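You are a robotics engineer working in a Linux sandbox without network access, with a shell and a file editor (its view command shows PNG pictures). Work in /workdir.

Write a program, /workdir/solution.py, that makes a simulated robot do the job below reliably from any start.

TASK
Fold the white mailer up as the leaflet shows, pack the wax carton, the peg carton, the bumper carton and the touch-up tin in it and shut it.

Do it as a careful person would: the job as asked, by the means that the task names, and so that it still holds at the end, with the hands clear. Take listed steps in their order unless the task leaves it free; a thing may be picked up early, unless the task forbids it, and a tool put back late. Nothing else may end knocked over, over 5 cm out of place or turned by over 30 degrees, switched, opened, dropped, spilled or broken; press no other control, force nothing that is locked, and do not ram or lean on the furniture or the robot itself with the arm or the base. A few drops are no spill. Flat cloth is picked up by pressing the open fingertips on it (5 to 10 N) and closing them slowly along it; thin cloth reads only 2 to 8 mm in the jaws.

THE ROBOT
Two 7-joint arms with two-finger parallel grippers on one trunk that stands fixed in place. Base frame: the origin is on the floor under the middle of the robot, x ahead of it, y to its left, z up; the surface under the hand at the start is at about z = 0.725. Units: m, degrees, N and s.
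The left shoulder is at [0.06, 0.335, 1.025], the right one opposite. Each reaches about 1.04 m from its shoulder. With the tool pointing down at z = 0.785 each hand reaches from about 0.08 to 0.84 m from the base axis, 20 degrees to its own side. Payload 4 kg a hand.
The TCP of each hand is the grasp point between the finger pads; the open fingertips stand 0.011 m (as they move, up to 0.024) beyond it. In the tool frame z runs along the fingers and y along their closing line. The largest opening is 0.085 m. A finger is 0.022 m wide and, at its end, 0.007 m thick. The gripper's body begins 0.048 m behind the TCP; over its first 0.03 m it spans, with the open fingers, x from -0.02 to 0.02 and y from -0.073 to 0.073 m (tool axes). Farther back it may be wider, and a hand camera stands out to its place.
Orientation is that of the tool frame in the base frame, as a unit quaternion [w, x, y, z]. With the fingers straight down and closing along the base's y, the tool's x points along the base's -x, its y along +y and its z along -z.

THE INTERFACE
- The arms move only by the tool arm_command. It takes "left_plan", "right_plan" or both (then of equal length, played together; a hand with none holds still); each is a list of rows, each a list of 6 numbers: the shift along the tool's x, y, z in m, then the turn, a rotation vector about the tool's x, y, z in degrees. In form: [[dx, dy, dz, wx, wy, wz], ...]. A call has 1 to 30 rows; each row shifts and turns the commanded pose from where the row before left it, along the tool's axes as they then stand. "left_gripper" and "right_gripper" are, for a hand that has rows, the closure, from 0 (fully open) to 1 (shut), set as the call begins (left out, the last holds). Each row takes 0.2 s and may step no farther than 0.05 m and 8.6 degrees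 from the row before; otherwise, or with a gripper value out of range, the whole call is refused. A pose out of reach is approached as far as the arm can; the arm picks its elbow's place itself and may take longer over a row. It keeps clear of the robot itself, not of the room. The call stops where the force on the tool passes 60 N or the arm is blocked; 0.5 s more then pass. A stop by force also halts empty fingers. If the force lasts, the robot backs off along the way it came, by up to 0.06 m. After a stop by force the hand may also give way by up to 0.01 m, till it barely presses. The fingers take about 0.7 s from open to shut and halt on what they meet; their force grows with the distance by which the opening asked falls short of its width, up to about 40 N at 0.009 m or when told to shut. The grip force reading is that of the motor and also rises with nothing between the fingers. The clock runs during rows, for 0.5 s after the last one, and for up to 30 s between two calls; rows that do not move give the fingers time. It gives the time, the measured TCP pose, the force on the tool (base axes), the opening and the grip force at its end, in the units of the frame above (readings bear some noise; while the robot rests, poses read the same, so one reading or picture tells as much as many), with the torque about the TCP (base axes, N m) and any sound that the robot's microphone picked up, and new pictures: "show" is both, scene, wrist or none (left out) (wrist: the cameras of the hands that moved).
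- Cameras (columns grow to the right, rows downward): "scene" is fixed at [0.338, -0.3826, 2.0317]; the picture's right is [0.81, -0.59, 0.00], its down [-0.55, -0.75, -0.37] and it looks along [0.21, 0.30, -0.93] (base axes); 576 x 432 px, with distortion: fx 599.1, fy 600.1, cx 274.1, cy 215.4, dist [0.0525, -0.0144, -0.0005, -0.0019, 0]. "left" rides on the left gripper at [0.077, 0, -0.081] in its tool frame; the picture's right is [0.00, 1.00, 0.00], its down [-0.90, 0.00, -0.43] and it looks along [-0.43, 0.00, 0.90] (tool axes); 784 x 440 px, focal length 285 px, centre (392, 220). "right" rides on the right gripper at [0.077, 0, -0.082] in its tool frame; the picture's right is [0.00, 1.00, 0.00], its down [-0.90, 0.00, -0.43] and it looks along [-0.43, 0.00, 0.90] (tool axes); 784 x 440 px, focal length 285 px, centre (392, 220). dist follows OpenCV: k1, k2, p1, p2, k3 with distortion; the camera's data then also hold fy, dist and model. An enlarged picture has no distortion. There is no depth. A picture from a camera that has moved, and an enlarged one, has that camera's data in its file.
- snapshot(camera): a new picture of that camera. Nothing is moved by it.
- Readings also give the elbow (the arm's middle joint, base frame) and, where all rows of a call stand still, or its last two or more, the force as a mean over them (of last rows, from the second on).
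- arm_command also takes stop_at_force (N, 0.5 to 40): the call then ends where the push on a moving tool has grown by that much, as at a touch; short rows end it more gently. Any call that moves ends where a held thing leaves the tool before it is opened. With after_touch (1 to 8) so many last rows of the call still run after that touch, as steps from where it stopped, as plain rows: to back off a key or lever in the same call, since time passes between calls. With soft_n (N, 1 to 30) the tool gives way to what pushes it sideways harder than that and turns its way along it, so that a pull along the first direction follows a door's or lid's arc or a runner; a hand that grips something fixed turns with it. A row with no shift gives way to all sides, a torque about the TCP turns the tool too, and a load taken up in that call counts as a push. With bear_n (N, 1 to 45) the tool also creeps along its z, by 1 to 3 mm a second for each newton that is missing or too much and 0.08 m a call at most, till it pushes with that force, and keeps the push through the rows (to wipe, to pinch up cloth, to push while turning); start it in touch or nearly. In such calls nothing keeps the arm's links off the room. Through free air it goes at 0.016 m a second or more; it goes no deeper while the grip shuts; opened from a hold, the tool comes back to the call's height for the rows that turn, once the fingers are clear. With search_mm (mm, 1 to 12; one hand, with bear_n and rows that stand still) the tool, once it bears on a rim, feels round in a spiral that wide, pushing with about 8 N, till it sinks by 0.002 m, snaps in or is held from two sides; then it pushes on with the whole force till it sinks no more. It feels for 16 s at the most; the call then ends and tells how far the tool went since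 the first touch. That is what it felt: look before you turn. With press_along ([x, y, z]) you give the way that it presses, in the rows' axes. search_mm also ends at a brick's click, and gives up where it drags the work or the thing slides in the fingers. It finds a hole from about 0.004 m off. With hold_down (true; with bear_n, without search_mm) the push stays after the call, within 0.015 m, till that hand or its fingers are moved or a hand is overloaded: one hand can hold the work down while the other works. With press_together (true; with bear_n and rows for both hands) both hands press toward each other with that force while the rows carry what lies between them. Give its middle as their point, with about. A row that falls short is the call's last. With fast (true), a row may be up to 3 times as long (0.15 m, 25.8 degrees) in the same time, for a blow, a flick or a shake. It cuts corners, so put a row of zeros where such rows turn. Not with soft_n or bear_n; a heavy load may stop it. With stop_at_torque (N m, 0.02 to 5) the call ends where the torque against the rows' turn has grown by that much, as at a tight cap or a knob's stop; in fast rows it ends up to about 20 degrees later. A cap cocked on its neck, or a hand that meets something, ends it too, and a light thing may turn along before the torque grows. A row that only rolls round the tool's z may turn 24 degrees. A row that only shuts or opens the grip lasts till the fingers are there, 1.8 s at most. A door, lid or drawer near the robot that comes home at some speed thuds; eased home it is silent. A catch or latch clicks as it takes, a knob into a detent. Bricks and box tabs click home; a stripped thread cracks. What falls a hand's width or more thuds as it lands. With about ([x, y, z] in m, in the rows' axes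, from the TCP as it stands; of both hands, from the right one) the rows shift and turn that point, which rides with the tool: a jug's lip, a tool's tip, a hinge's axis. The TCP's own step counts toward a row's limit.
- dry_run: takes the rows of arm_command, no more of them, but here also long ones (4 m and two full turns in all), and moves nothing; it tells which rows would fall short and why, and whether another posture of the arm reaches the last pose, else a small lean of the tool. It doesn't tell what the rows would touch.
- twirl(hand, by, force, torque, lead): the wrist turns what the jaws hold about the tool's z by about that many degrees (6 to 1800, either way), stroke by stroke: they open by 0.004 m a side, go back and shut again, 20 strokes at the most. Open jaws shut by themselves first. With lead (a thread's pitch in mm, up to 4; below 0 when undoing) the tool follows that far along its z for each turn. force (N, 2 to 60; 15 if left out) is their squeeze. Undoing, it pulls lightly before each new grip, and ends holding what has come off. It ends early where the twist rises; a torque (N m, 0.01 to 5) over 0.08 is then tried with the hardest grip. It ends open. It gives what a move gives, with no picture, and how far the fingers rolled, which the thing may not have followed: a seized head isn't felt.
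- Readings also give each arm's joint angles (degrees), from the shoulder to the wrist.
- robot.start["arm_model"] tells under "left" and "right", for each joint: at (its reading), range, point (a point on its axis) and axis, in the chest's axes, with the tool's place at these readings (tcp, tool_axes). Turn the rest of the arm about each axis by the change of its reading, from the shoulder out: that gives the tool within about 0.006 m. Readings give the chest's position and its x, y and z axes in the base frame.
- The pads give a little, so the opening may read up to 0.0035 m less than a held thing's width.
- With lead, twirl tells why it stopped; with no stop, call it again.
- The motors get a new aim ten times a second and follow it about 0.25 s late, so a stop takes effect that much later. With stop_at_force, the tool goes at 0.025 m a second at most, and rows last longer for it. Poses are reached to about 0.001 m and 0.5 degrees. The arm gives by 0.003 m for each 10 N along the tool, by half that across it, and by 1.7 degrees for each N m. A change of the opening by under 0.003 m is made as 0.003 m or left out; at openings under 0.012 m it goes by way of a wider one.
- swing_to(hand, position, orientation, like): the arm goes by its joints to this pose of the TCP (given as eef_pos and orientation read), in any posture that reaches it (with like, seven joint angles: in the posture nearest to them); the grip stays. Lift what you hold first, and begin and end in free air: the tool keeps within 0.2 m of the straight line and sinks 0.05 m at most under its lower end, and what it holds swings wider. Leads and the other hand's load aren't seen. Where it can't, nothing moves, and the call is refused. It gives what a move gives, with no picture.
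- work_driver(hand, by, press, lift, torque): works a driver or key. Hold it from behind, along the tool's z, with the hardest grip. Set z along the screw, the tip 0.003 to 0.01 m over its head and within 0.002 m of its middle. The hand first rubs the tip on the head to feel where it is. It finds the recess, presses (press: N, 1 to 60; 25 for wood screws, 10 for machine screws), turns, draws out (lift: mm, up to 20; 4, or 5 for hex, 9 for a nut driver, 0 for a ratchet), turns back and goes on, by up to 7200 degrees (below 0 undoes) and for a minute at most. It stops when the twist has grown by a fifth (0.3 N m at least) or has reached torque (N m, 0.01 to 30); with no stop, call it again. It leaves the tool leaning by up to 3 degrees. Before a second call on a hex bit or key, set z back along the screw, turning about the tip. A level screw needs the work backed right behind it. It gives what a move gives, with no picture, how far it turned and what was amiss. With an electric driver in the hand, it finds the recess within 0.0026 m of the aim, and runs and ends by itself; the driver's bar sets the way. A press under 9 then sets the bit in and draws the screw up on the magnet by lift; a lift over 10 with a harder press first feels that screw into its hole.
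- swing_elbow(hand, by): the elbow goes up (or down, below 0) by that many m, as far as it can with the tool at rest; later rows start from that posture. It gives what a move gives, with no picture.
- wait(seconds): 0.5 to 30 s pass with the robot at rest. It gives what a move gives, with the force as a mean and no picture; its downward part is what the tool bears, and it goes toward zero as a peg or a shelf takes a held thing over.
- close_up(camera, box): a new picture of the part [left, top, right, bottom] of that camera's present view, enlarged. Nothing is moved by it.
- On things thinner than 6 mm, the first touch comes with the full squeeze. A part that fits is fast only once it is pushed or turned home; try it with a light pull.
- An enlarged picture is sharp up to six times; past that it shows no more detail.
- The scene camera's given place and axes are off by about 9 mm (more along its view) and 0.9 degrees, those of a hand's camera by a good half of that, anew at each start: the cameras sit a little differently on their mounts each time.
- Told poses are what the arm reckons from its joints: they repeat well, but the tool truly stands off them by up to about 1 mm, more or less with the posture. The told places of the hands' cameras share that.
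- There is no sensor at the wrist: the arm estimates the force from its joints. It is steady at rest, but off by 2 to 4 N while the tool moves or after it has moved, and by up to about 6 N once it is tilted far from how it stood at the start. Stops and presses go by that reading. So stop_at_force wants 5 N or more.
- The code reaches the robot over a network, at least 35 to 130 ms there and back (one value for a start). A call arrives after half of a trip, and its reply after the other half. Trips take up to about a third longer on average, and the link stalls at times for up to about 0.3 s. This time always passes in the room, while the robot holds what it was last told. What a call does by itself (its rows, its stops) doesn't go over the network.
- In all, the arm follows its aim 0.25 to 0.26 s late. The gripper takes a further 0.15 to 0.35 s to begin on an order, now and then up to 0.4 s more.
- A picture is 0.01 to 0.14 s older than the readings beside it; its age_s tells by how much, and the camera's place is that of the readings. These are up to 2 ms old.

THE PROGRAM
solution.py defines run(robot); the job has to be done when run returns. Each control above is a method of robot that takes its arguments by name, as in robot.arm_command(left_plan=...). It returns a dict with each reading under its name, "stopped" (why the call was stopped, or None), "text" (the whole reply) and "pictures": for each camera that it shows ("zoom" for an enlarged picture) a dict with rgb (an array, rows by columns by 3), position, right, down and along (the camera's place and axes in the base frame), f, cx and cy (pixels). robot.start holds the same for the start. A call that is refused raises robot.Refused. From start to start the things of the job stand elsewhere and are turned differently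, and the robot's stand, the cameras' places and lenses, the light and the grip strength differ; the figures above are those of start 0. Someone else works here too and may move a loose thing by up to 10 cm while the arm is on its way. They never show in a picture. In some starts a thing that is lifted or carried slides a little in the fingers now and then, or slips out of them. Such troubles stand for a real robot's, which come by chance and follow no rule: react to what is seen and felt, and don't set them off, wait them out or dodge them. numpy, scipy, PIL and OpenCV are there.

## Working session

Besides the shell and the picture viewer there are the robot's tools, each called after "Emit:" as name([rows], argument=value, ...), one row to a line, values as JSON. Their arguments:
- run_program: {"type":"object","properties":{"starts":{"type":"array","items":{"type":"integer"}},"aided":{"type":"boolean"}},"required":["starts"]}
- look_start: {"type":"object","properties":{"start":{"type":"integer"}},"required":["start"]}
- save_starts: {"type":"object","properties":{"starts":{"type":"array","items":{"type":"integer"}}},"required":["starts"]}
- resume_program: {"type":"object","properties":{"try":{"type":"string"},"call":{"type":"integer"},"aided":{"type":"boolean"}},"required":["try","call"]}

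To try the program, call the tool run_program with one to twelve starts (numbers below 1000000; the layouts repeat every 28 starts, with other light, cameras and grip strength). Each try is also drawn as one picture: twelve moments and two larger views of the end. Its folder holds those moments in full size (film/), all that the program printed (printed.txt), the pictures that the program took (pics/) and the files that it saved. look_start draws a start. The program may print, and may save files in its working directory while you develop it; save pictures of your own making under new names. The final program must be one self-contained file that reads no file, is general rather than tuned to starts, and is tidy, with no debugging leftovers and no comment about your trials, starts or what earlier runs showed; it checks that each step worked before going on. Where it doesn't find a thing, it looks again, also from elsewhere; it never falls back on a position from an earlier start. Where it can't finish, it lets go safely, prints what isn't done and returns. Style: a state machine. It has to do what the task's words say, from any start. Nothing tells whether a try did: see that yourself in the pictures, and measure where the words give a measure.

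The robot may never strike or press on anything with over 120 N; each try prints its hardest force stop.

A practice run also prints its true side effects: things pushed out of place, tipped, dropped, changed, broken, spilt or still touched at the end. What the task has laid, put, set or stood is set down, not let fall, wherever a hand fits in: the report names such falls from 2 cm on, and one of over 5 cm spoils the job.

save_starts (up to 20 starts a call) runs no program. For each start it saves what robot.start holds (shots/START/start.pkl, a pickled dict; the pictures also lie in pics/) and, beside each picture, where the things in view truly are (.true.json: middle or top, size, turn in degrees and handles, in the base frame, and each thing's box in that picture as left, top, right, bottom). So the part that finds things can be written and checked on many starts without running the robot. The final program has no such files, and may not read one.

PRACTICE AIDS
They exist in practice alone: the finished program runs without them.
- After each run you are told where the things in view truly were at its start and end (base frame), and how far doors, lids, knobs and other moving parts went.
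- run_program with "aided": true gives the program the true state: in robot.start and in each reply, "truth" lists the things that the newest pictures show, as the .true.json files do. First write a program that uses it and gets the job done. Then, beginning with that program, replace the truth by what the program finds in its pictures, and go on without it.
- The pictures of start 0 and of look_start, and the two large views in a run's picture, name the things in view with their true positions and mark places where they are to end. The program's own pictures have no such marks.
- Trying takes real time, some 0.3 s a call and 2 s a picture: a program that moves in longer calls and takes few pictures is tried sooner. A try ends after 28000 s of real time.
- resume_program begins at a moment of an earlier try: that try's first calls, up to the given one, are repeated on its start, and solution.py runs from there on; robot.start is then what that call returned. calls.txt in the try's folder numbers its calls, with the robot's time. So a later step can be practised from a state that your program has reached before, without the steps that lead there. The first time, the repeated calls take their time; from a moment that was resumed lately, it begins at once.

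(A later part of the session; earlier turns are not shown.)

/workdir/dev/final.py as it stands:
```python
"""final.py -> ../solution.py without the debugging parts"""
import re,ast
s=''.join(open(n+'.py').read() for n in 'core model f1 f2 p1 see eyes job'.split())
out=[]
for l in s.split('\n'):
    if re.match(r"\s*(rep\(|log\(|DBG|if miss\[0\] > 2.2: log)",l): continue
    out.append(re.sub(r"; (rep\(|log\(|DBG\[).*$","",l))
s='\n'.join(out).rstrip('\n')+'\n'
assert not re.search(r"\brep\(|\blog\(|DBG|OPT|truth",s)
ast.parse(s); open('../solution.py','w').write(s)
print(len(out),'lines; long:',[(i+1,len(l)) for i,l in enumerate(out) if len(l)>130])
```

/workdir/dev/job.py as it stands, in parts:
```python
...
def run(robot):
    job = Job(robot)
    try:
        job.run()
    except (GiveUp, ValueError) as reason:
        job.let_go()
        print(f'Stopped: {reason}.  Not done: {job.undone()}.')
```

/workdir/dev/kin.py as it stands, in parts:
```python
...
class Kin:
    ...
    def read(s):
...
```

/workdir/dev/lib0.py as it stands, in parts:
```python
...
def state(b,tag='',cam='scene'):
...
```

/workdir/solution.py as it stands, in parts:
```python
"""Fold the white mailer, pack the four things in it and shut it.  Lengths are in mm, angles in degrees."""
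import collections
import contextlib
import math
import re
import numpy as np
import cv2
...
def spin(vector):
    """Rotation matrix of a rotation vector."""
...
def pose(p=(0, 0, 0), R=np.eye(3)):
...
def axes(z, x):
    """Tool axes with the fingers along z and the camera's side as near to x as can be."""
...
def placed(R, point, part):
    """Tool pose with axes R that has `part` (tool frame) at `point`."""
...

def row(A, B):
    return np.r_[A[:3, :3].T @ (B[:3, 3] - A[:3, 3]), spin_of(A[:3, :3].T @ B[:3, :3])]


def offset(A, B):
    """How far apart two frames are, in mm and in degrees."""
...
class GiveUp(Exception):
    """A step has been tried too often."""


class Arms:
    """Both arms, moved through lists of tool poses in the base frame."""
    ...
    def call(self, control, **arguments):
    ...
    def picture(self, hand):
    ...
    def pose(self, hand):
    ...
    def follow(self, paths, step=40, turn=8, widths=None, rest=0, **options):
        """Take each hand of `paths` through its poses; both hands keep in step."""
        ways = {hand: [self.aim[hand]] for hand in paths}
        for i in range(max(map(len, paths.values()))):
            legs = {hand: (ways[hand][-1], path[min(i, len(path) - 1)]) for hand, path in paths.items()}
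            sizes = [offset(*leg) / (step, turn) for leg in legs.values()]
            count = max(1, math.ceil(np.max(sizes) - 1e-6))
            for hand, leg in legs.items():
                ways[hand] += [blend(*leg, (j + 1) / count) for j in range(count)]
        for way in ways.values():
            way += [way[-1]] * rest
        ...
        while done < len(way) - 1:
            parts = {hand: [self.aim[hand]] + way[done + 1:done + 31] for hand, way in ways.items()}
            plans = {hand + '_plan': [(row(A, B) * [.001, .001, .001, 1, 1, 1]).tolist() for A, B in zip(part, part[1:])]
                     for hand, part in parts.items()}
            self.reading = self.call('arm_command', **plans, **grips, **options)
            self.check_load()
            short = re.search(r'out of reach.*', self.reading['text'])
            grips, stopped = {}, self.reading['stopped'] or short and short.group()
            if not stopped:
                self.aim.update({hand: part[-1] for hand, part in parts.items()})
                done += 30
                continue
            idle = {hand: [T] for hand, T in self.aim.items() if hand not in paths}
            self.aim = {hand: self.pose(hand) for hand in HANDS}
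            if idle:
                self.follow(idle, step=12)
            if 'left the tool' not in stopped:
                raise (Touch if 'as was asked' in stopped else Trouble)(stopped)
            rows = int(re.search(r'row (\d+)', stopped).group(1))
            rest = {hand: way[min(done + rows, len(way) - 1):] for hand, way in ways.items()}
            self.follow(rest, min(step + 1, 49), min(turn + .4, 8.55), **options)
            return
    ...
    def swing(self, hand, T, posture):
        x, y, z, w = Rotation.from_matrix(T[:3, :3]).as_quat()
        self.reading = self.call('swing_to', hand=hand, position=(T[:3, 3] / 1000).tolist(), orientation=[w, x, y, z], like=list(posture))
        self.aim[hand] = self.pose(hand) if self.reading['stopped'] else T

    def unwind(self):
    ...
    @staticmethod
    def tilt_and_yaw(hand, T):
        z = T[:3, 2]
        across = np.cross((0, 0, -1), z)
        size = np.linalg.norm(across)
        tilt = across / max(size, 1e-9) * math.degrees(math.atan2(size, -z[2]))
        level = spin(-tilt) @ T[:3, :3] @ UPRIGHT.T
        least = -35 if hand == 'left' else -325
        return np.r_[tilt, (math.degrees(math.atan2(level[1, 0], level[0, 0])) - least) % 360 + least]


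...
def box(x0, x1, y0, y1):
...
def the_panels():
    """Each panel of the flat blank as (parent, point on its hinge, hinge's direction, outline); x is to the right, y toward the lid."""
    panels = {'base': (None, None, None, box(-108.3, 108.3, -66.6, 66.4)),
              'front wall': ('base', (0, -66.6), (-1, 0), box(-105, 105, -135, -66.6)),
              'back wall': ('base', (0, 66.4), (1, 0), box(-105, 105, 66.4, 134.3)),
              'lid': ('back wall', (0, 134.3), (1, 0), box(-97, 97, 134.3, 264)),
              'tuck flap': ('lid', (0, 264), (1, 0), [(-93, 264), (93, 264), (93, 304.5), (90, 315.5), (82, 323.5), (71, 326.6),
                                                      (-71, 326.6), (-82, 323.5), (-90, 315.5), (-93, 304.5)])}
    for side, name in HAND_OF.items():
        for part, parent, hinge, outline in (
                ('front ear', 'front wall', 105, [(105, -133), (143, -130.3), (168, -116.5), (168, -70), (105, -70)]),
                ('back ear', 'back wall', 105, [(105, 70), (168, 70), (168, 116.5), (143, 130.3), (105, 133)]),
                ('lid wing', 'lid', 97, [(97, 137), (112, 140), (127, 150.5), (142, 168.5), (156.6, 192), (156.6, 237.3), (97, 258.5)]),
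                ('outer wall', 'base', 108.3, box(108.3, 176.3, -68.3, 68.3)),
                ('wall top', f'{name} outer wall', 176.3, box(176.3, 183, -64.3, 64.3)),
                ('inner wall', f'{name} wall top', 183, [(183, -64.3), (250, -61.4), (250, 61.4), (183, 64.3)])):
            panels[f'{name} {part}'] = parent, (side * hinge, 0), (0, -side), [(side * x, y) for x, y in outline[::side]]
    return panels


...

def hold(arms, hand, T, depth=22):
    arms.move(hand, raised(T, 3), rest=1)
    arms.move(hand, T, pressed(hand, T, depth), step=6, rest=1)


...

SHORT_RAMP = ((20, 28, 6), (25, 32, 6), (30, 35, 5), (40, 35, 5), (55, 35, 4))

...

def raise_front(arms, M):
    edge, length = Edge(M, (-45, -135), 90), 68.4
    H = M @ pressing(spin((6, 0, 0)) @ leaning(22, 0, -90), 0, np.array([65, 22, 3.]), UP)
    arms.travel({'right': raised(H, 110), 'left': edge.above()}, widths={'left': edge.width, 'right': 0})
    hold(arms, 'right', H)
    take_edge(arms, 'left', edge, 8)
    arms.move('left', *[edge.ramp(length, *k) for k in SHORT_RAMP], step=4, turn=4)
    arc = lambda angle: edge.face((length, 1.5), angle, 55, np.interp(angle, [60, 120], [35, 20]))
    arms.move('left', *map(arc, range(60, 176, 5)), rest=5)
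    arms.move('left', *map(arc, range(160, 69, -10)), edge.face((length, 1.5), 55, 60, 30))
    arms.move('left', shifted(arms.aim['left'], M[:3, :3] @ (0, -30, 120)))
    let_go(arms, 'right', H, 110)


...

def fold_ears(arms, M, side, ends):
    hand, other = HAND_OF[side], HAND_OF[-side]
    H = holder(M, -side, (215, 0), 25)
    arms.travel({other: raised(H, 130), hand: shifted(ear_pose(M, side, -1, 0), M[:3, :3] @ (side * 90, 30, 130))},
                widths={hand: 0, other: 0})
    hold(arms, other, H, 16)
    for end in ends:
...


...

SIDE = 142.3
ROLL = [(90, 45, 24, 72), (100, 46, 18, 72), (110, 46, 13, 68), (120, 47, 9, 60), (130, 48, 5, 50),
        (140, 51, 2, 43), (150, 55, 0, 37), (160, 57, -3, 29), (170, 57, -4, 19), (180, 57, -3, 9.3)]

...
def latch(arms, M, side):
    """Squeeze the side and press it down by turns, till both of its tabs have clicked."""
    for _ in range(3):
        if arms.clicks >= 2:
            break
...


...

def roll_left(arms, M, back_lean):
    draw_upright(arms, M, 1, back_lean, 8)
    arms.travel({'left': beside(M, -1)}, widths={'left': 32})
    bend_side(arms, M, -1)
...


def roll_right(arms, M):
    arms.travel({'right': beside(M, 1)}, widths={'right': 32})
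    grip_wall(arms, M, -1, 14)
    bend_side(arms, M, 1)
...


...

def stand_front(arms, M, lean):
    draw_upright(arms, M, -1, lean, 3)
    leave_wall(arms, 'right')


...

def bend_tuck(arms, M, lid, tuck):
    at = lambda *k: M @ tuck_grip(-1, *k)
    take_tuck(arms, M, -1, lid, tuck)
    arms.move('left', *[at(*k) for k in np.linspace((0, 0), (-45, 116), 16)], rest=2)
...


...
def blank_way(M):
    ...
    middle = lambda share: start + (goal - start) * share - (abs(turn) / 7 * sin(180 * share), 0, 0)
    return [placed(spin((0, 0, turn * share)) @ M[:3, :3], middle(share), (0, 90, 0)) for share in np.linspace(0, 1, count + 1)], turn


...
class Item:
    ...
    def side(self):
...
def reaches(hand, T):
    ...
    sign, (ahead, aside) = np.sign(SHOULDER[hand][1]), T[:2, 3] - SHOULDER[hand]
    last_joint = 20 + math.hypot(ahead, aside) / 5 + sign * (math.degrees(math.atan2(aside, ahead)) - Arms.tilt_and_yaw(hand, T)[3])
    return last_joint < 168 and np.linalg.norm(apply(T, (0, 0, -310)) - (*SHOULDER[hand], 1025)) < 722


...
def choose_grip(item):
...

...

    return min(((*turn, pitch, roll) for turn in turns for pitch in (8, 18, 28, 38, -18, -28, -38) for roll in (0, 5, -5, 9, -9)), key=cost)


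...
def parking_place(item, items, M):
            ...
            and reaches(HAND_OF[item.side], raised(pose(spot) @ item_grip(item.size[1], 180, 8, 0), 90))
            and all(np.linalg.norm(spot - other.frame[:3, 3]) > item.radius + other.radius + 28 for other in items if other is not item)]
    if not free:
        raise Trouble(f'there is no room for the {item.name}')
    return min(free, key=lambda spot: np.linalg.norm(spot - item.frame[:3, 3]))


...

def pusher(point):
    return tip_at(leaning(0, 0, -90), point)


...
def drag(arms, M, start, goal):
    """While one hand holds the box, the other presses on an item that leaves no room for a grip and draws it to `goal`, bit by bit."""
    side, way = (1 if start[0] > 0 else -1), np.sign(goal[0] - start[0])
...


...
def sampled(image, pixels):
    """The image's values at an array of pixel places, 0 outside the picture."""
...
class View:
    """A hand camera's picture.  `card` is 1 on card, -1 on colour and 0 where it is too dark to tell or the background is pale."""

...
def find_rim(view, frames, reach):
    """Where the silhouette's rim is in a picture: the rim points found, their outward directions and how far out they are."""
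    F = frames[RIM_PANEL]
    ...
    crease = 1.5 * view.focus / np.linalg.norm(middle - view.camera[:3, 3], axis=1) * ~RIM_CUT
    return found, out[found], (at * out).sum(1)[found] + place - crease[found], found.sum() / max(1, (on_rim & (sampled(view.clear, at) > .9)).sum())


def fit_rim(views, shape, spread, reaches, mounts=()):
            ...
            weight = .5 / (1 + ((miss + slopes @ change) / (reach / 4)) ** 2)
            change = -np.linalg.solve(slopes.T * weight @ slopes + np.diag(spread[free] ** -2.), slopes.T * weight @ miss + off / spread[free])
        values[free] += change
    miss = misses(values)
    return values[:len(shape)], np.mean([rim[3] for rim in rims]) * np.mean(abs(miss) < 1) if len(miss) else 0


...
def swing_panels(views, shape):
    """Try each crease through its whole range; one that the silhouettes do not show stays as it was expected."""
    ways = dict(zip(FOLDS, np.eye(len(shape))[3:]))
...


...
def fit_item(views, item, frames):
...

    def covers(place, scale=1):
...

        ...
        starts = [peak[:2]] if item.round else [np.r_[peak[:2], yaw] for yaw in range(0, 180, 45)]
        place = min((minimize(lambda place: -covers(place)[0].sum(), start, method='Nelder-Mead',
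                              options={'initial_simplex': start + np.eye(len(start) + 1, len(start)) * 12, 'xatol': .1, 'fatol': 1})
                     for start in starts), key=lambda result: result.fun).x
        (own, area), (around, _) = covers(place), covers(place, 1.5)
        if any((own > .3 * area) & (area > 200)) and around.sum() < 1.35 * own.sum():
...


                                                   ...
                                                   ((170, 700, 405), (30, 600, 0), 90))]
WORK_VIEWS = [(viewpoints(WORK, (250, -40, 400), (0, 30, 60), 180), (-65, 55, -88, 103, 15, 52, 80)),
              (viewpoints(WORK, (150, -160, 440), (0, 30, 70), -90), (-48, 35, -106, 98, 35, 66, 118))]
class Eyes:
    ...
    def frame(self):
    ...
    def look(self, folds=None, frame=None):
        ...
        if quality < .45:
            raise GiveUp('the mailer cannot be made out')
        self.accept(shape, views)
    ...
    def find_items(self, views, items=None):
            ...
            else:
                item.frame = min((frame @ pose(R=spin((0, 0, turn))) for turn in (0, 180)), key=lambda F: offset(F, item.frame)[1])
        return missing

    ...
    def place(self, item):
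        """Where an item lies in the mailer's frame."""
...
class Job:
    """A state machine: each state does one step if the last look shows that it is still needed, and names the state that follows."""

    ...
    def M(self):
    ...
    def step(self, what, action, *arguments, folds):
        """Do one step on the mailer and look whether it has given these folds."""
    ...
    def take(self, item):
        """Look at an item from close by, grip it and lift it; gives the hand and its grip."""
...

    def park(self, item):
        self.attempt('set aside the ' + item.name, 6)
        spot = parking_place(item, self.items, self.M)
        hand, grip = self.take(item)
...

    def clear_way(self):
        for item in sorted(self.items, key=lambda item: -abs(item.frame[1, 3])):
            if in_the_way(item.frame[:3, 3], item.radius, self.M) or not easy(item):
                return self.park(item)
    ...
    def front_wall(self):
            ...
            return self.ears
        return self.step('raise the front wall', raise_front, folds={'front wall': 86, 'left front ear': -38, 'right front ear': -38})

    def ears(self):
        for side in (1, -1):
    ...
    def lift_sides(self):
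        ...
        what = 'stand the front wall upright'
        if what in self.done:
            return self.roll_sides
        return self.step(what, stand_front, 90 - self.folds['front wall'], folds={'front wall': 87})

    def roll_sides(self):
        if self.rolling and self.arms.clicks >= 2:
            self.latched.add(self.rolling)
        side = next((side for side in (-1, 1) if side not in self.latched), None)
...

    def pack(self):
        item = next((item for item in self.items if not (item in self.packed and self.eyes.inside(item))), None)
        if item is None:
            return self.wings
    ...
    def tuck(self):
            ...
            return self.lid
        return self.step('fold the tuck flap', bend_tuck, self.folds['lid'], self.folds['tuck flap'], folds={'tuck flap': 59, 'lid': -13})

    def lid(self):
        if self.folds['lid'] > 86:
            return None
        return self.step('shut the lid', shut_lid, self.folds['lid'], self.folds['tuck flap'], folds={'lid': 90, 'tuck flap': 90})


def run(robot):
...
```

```bash
cd /workdir/dev; cat > /tmp/polish.py <<'E'
def sub(name, *pairs):
    s=open(name+'.py').read()
    for a,b in pairs:
        assert s.count(a)==1,(name,a,s.count(a))
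        s=s.replace(a,b)
    open(name+'.py','w').write(s)
sub('core',
('"""Fold the white mailer, pack the four things in it and shut it.  Lengths are in mm, angles in degrees."""',
'''"""Fold the white mailer, pack the four things in it and shut it.

The hands' cameras fit a hinged model of the mailer after every step, and a state machine (`Job`) goes on from what they
show: clear the way, raise the back and front walls, fold the ears in, roll the sides in till they click, pack, fold the
lid's wings and tuck flap, shut the lid.  Lengths are in mm and angles in degrees; M is the frame of the mailer's base.
"""'''),
('''        self.reading = self.call('swing_to', hand=hand, position=(T[:3, 3] / 1000).tolist(), orientation=[w, x, y, z], like=list(posture))
''','''        self.reading = self.call('swing_to', hand=hand, position=(T[:3, 3] / 1000).tolist(),
                                 orientation=[w, x, y, z], like=list(posture))
'''),
('"""A step has been tried too often."""','"""The job cannot be finished."""'),
('''def row(A, B):
''','''def row(A, B):
    """The shift and turn from A to B, along A's axes."""
'''),
('''    def tilt_and_yaw(hand, T):
''','''    def tilt_and_yaw(hand, T):
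        """A pose's lean as a rotation vector, and its turn about the vertical within the range of that wrist."""
'''),
('''        """Take each hand of `paths` through its poses; both hands keep in step."""
''','''        """Take each hand of `paths` through its poses, in step with each other, and then stand still for `rest` rows."""
'''),
('''            if not stopped:
                self.aim.update({hand: part[-1] for hand, part in parts.items()})
                done += 30
                continue
            idle''','''            if not stopped:
                self.aim.update({hand: part[-1] for hand, part in parts.items()})
                done += 30
                continue
            # A stop resets the aim of both hands, so one that holds the work down has to press again.
            idle'''),
('''            rows = int(re.search(r'row (\\d+)', stopped).group(1))
            rest = {hand: way[min(done + rows, len(way) - 1):] for hand, way in ways.items()}
            self.follow(rest, min''','''            # Card that slides off the fingers ends a call as well; the move then goes on.
            rows = int(re.search(r'row (\\d+)', stopped).group(1))
            left = {hand: way[min(done + rows, len(way) - 1):] for hand, way in ways.items()}
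            self.follow(left, min'''.replace('left = {','ahead = {').replace('follow(left,','follow(ahead,')),
)
sub('model',
('''    """Each panel of the flat blank as (parent, point on its hinge, hinge's direction, outline); x is to the right, y toward the lid."""''',
'''    """Each panel of the flat blank as (parent, point on its hinge, hinge's direction, outline); y runs toward the lid."""'''),
('''                ('lid wing', 'lid', 97, [(97, 137), (112, 140), (127, 150.5), (142, 168.5), (156.6, 192), (156.6, 237.3), (97, 258.5)]),
''','''                ('lid wing', 'lid', 97, [(97, 137), (112, 140), (127, 150.5), (142, 168.5), (156.6, 192),
                                         (156.6, 237.3), (97, 258.5)]),
'''))
sub('f1',
('''def raise_front(arms, M):
''','''def raise_front(arms, M):
    """Lay the front wall nearly flat on the base, so that it springs back to upright."""
'''),
('''def fold_ears(arms, M, side, ends):
''','''def fold_ears(arms, M, side, ends):
    """Fold a side's ears in, well past square, while the other hand holds the blank down."""
'''),
('''def stand_front(arms, M, lean):
''','''def stand_front(arms, M, lean):
    """The sides only roll over the ears of a wall that stands upright."""
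'''),
('''def roll_left(arms, M, back_lean):
''','''def roll_left(arms, M, back_lean):
    """The right hand holds the back wall upright while the left hand forms the left side."""
'''),
('''def roll_right(arms, M):
''','''def roll_right(arms, M):
    """The left hand holds the finished left side while the right hand forms the right one."""
'''),
('''def hold(arms, hand, T, depth=22):
''','''def hold(arms, hand, T, depth=22):
    """Press the work down at T, with about 1.6 N for each mm of `depth`."""
'''.replace(", with about 1.6 N for each mm of `depth`"," till `let_go`")),
('''SIDE = 142.3
ROLL = ''','''SIDE = 142.3
# The stages of rolling an inner wall in: its fold, the fingertip's way down it, the hand's lean and its opening.
ROLL = '''),
('''SHORT_RAMP = ''','''# The stages of raising a short panel by its edge: its fold, the fingers' lean and how far they reach under it.
SHORT_RAMP = '''),
)
sub('f2',
('''def bend_tuck(arms, M, lid, tuck):
''','''def bend_tuck(arms, M, lid, tuck):
    """Crease the tuck flap by bending it well past square."""
'''))
sub('p1',
('''    return [placed(spin((0, 0, turn * share)) @ M[:3, :3], middle(share), (0, 90, 0)) for share in np.linspace(0, 1, count + 1)], turn
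''','''    shares = np.linspace(0, 1, count + 1)
    return [placed(spin((0, 0, turn * share)) @ M[:3, :3], middle(share), (0, 90, 0)) for share in shares], turn
'''),
('''    last_joint = 20 + math.hypot(ahead, aside) / 5 + sign * (math.degrees(math.atan2(aside, ahead)) - Arms.tilt_and_yaw(hand, T)[3])
''','''    bearing = math.degrees(math.atan2(aside, ahead))
    last_joint = 20 + math.hypot(ahead, aside) / 5 + sign * (bearing - Arms.tilt_and_yaw(hand, T)[3])
'''),
('''    return min(((*turn, pitch, roll) for turn in turns for pitch in (8, 18, 28, 38, -18, -28, -38) for roll in (0, 5, -5, 9, -9)), key=cost)
''','''    leans = [(pitch, roll) for pitch in (8, 18, 28, 38, -18, -28, -38) for roll in (0, 5, -5, 9, -9)]
    return min((turn + lean for turn in turns for lean in leans), key=cost)
'''),
('''            and all(np.linalg.norm(spot - other.frame[:3, 3]) > item.radius + other.radius + 28 for other in items if other is not item)]
''','''            and all(np.linalg.norm(spot - other.frame[:3, 3]) > item.radius + other.radius + 28
                    for other in items if other is not item)]
'''),
('''    """While one hand holds the box, the other presses on an item that leaves no room for a grip and draws it to `goal`, bit by bit."""''',
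'''    """While one hand holds the box, the other presses on an item that cannot be gripped and draws it to `goal`."""'''),
('''def pusher(point):
''','''def pusher(point):
    """The upright hand with its shut fingertips at a point in the box."""
'''))
sub('see',
('''"""A hand camera's picture.  `card` is 1 on card, -1 on colour and 0 where it is too dark to tell or the background is pale."""''',
'''"""A hand camera's picture.  `card` is 1 on card, -1 on colour and 0 in the dark or before a pale background."""'''),
('''    """Where the silhouette's rim is in a picture: the rim points found, their outward directions and how far out they are."""''',
'''    """The rim points that a picture shows, their outward directions, how far out they are, and the share that is found."""'''),
('''    return found, out[found], (at * out).sum(1)[found] + place - crease[found], found.sum() / max(1, (on_rim & (sampled(view.clear, at) > .9)).sum())
''','''    share = found.sum() / max(1, (on_rim & (sampled(view.clear, at) > .9)).sum())
    return found, out[found], (at * out).sum(1)[found] + place - crease[found], share
'''),
('''            change = -np.linalg.solve(slopes.T * weight @ slopes + np.diag(spread[free] ** -2.), slopes.T * weight @ miss + off / spread[free])
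''','''            change = -np.linalg.solve(slopes.T * weight @ slopes + np.diag(spread[free] ** -2.),
                                      slopes.T * weight @ miss + off / spread[free])
'''),
('''        place = min((minimize(lambda place: -covers(place)[0].sum(), start, method='Nelder-Mead',
                              options={'initial_simplex': start + np.eye(len(start) + 1, len(start)) * 12, 'xatol': .1, 'fatol': 1})
                     for start in starts), key=lambda result: result.fun).x
''','''        place = min(map(refine, starts), key=lambda result: result.fun).x
'''),
('''    for _ in range(3):
        peak''','''    def refine(start):
        options = {'initial_simplex': start + np.eye(len(start) + 1, len(start)) * 12, 'xatol': .1, 'fatol': 1}
        return minimize(lambda place: -covers(place)[0].sum(), start, method='Nelder-Mead', options=options)

    for _ in range(3):
        peak'''),
('''"""Try each crease through its whole range;''','''"""Swing each crease through its whole range;'''))
sub('eyes',
('''                item.frame = min((frame @ pose(R=spin((0, 0, turn))) for turn in (0, 180)), key=lambda F: offset(F, item.frame)[1])
''','''                item.frame = min(frame, frame @ pose(R=spin((0, 0, 180))), key=lambda F: offset(F, item.frame)[1])
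'''),
('''WORK_VIEWS = ''','''# Each of these goes with the arms' posture for it.
WORK_VIEWS = '''),
('''            raise GiveUp('the mailer cannot be made out')''','''            raise GiveUp('the mailer cannot be made out')'''))
sub('job',
('''    """A state machine: each state does one step if the last look shows that it is still needed, and names the state that follows."""''',
'''    """The state machine.  A state does one step if the last look shows that it is still needed, and gives the next state."""'''),
('''        return self.step('raise the front wall', raise_front, folds={'front wall': 86, 'left front ear': -38, 'right front ear': -38})
''','''        return self.step('raise the front wall', raise_front,
                         folds={'front wall': 86, 'left front ear': -38, 'right front ear': -38})
'''),
('''        return self.step('fold the tuck flap', bend_tuck, self.folds['lid'], self.folds['tuck flap'], folds={'tuck flap': 59, 'lid': -13})
''','''        return self.step('fold the tuck flap', bend_tuck, self.folds['lid'], self.folds['tuck flap'],
                         folds={'tuck flap': 59, 'lid': -13})
'''),
('''        return self.step('shut the lid', shut_lid, self.folds['lid'], self.folds['tuck flap'], folds={'lid': 90, 'tuck flap': 90})
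''','''        return self.step('shut the lid', shut_lid, self.folds['lid'], self.folds['tuck flap'],
                         folds={'lid': 90, 'tuck flap': 90})
'''),
('''        if what in self.done:
            return self.roll_sides''','''        if what in self.done and self.folds['front wall'] > 84:
            return self.roll_sides'''),
('''    def park(self, item):
''','''    def park(self, item):
        """Set an item down beside the work place, turned so that it is easy to take."""
'''),
('''    def clear_way(self):
''','''    def clear_way(self):
        """Set aside what is in the way, and slide the blank to the work place."""
'''),
('''    def roll_sides(self):
''','''    def roll_sides(self):
        """A side is finished when both of its tabs have been heard to click."""
'''),
('''    def pack(self):
''','''    def pack(self):
        """An item is packed when it has been set down and is then seen in the box."""
'''),
)
E
python3 /tmp/polish.py && python3 final.py; sed -n '/^class Job/,$p' ../solution.py | sed -n '1,135p'
```

```text
1596 lines; long: []
class Job:
    """The state machine.  A state does one step if the last look shows that it is still needed, and gives the next state."""

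    def __init__(self, robot):
        self.arms = Arms(robot)
        self.items = the_items()
        self.eyes = Eyes(self.arms, self.items)
        self.tries = collections.Counter()
        self.state = self.survey
        self.hoped, self.done = {}, set()
        self.rolling = None
        self.latched, self.packed = set(), set()

    @property
    def M(self):
        return self.eyes.frame

    @property
    def folds(self):
        return self.eyes.folds

    def run(self):
        while self.state:
            try:
                self.state = self.state()
            except Trouble as trouble:
                self.attempt(f'get on ({trouble})', 12, 'troubles')
                self.let_go()
                with contextlib.suppress(Trouble):
                    if self.state != self.survey:
                        self.look()

    def let_go(self):
        put_back(self.arms)
        self.arms.withdraw()

    def undone(self):
        folding = ['folding the mailer up'] if len(self.latched) < 2 else []
        packing = [f'packing the {item.name}' for item in self.items if item not in self.packed]
        return ', '.join([*folding, *packing, 'shutting the lid'])

    def attempt(self, what, most=3, counter=None):
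        self.tries[counter or what] += 1
        if self.tries[counter or what] > most:
            raise GiveUp('could not ' + what)

    def step(self, what, action, *arguments, folds):
        """Do one step on the mailer and look whether it has given these folds."""
        if self.astray():
            return self.bring_back()
        self.attempt(what)
        self.hoped = folds
        action(self.arms, self.M, *arguments)
        self.done.add(what)
        self.look()
        return self.state

    def astray(self):
        """Whether the mailer has left the work place, and the lid is not in the way of the grip that would bring it back."""
        distance, angle = offset(self.M, WORK)
        return (distance > 35 or angle > 7) and self.folds['lid'] < 15

    def bring_back(self):
        self.attempt('bring the mailer back to the work place', 4)
        draw_back(self.arms, self.M, -1 in self.latched)
        self.look(WORK)
        return self.state

    def look(self, frame=None):
        self.eyes.look(self.hoped, frame)
        self.hoped = {}

    def survey(self):
        self.attempt('find the mailer and the four things')
        self.eyes.survey()
        return self.clear_way

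    def take(self, item):
        """Look at an item from close by, grip it and lift it; gives the hand and its grip."""
        arms, hand, grip = self.arms, HAND_OF[item.side], choose_grip(item)
        for height, slack in ((80, 25), (35, 12)):
            seen = item.frame
            arms.travel({hand: raised(seen @ item_grip(*grip), height)}, widths={hand: min(grip[0] + 28, 84)}, rest=1)
            self.eyes.find(item, hand)
            if max(offset(seen, item.frame)) > slack:
                raise Trouble(f'the {item.name} has been moved')
        T = item.frame @ item_grip(*grip)
        arms.move(hand, raised(T, 28), T, step=5, rest=1, stop_at_force=8)
        arms.move(hand, T, width=grip[0] - 5, rest=4)
        arms.load = hand, grip[0], T
        arms.move(hand, raised(T, 10), raised(T, 45), step=15)
        return hand, grip

    def park(self, item):
        """Set an item down beside the work place, turned so that it is easy to take."""
        self.attempt('set aside the ' + item.name, 6)
        spot = parking_place(item, self.items, self.M)
        hand, grip = self.take(item)
        held = item_grip(*grip)
        places = [pose(spot, spin((0, 0, turn))) for turn in range(0, 360, 90)]
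        place = min(places, key=lambda F: (not reaches(hand, raised(F @ held, 45)), abs(F[1, 0]) > .5 and not item.round,
                                           abs(Arms.tilt_and_yaw(hand, F @ held)[3])))
        self.arms.travel({hand: raised(place @ held, 45)})
        set_down(self.arms, place @ held)
        self.arms.move(hand, raised(place @ held, 110))
        item.frame = place
        self.eyes.find(item, hand)
        return self.state

    def clear_way(self):
        """Set aside what is in the way, and slide the blank to the work place."""
        for item in sorted(self.items, key=lambda item: -abs(item.frame[1, 3])):
            if in_the_way(item.frame[:3, 3], item.radius, self.M) or not easy(item):
                return self.park(item)
        distance, angle = offset(self.M, WORK)
        if distance < 8 and angle < 2:
            return self.back_wall
        self.attempt('slide the blank to the work place', 9)
        self.look(slide_blank(self.arms, self.M))
        return self.clear_way

    def back_wall(self):
        wing = self.folds['right lid wing']
        if self.folds['back wall'] > 60:
            return self.front_wall
        if offset(self.M, WORK)[0] > 12 and self.folds['back wall'] < 10:
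            return self.clear_way
        if wing < 25 and self.folds['back wall'] < 10:
            return self.step("lift the lid's wing", lift_wing, folds={'right lid wing': 43})
        return self.step('raise the back wall', raise_back, wing,
                         folds={'back wall': 82, 'lid': -16, 'right lid wing': 6, 'left back ear': -35, 'right back ear': -35})

    def front_wall(self):
        if self.folds['front wall'] > 65:
            return self.ears
```

```bash
cd /workdir/dev; python3 - <<'E'
s=open('job.py').read()
s=s.replace("    except (GiveUp, ValueError) as reason:\n","    except Exception as reason:\n")
open('job.py','w').write(s)
E
echo > r.py; python3 final.py; mkdir -p old/c8; cp *.py old/c8/; cp ../solution.py old/c8/final_solution.py; tail -9 ../solution.py; python3 - <<'E'
import ast,re
s=open('/workdir/solution.py').read(); t=ast.parse(s)
names=[n.name for n in ast.walk(t) if isinstance(n,(ast.FunctionDef,ast.ClassDef))]+[x.id for n in t.body if isinstance(n,ast.Assign) for x in ast.walk(n.targets[0]) if isinstance(x,ast.Name)]
print('unused:',[n for n in set(names) if len(re.findall(r'\b'+n+r'\b',s))<2])
for f in ast.walk(t):
    if isinstance(f,ast.FunctionDef):
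        st={x.id for x in ast.walk(f) if isinstance(x,ast.Name) and isinstance(x.ctx,ast.Store)}|{a.arg for a in f.args.args}
        ld={x.id for x in ast.walk(f) if isinstance(x,ast.Name) and isinstance(x.ctx,ast.Load)}
        if st-ld-{'_','self'}: print(f.name,st-ld-{'_','self'})
import builtins,importlib.util
sp=importlib.util.spec_from_file_location('s','/workdir/solution.py'); m=importlib.util.module_from_spec(sp); sp.loader.exec_module(m)
st={x.id for x in ast.walk(t) if isinstance(x,ast.Name) and isinstance(x.ctx,ast.Store)}|{a.arg for a in ast.walk(t) if isinstance(a,ast.arg)}|set(names)|{h.name for h in ast.walk(t) if isinstance(h,ast.ExceptHandler)}
print('undefined:',{x.id for x in ast.walk(t) if isinstance(x,ast.Name)}-st-set(dir(m))-set(dir(builtins)))
E
```

```text
1596 lines; long: []


def run(robot):
    job = Job(robot)
    try:
        job.run()
    except Exception as reason:
        job.let_go()
        print(f'Stopped: {reason}.  Not done: {job.undone()}.')
unused: []
undefined: set()
```

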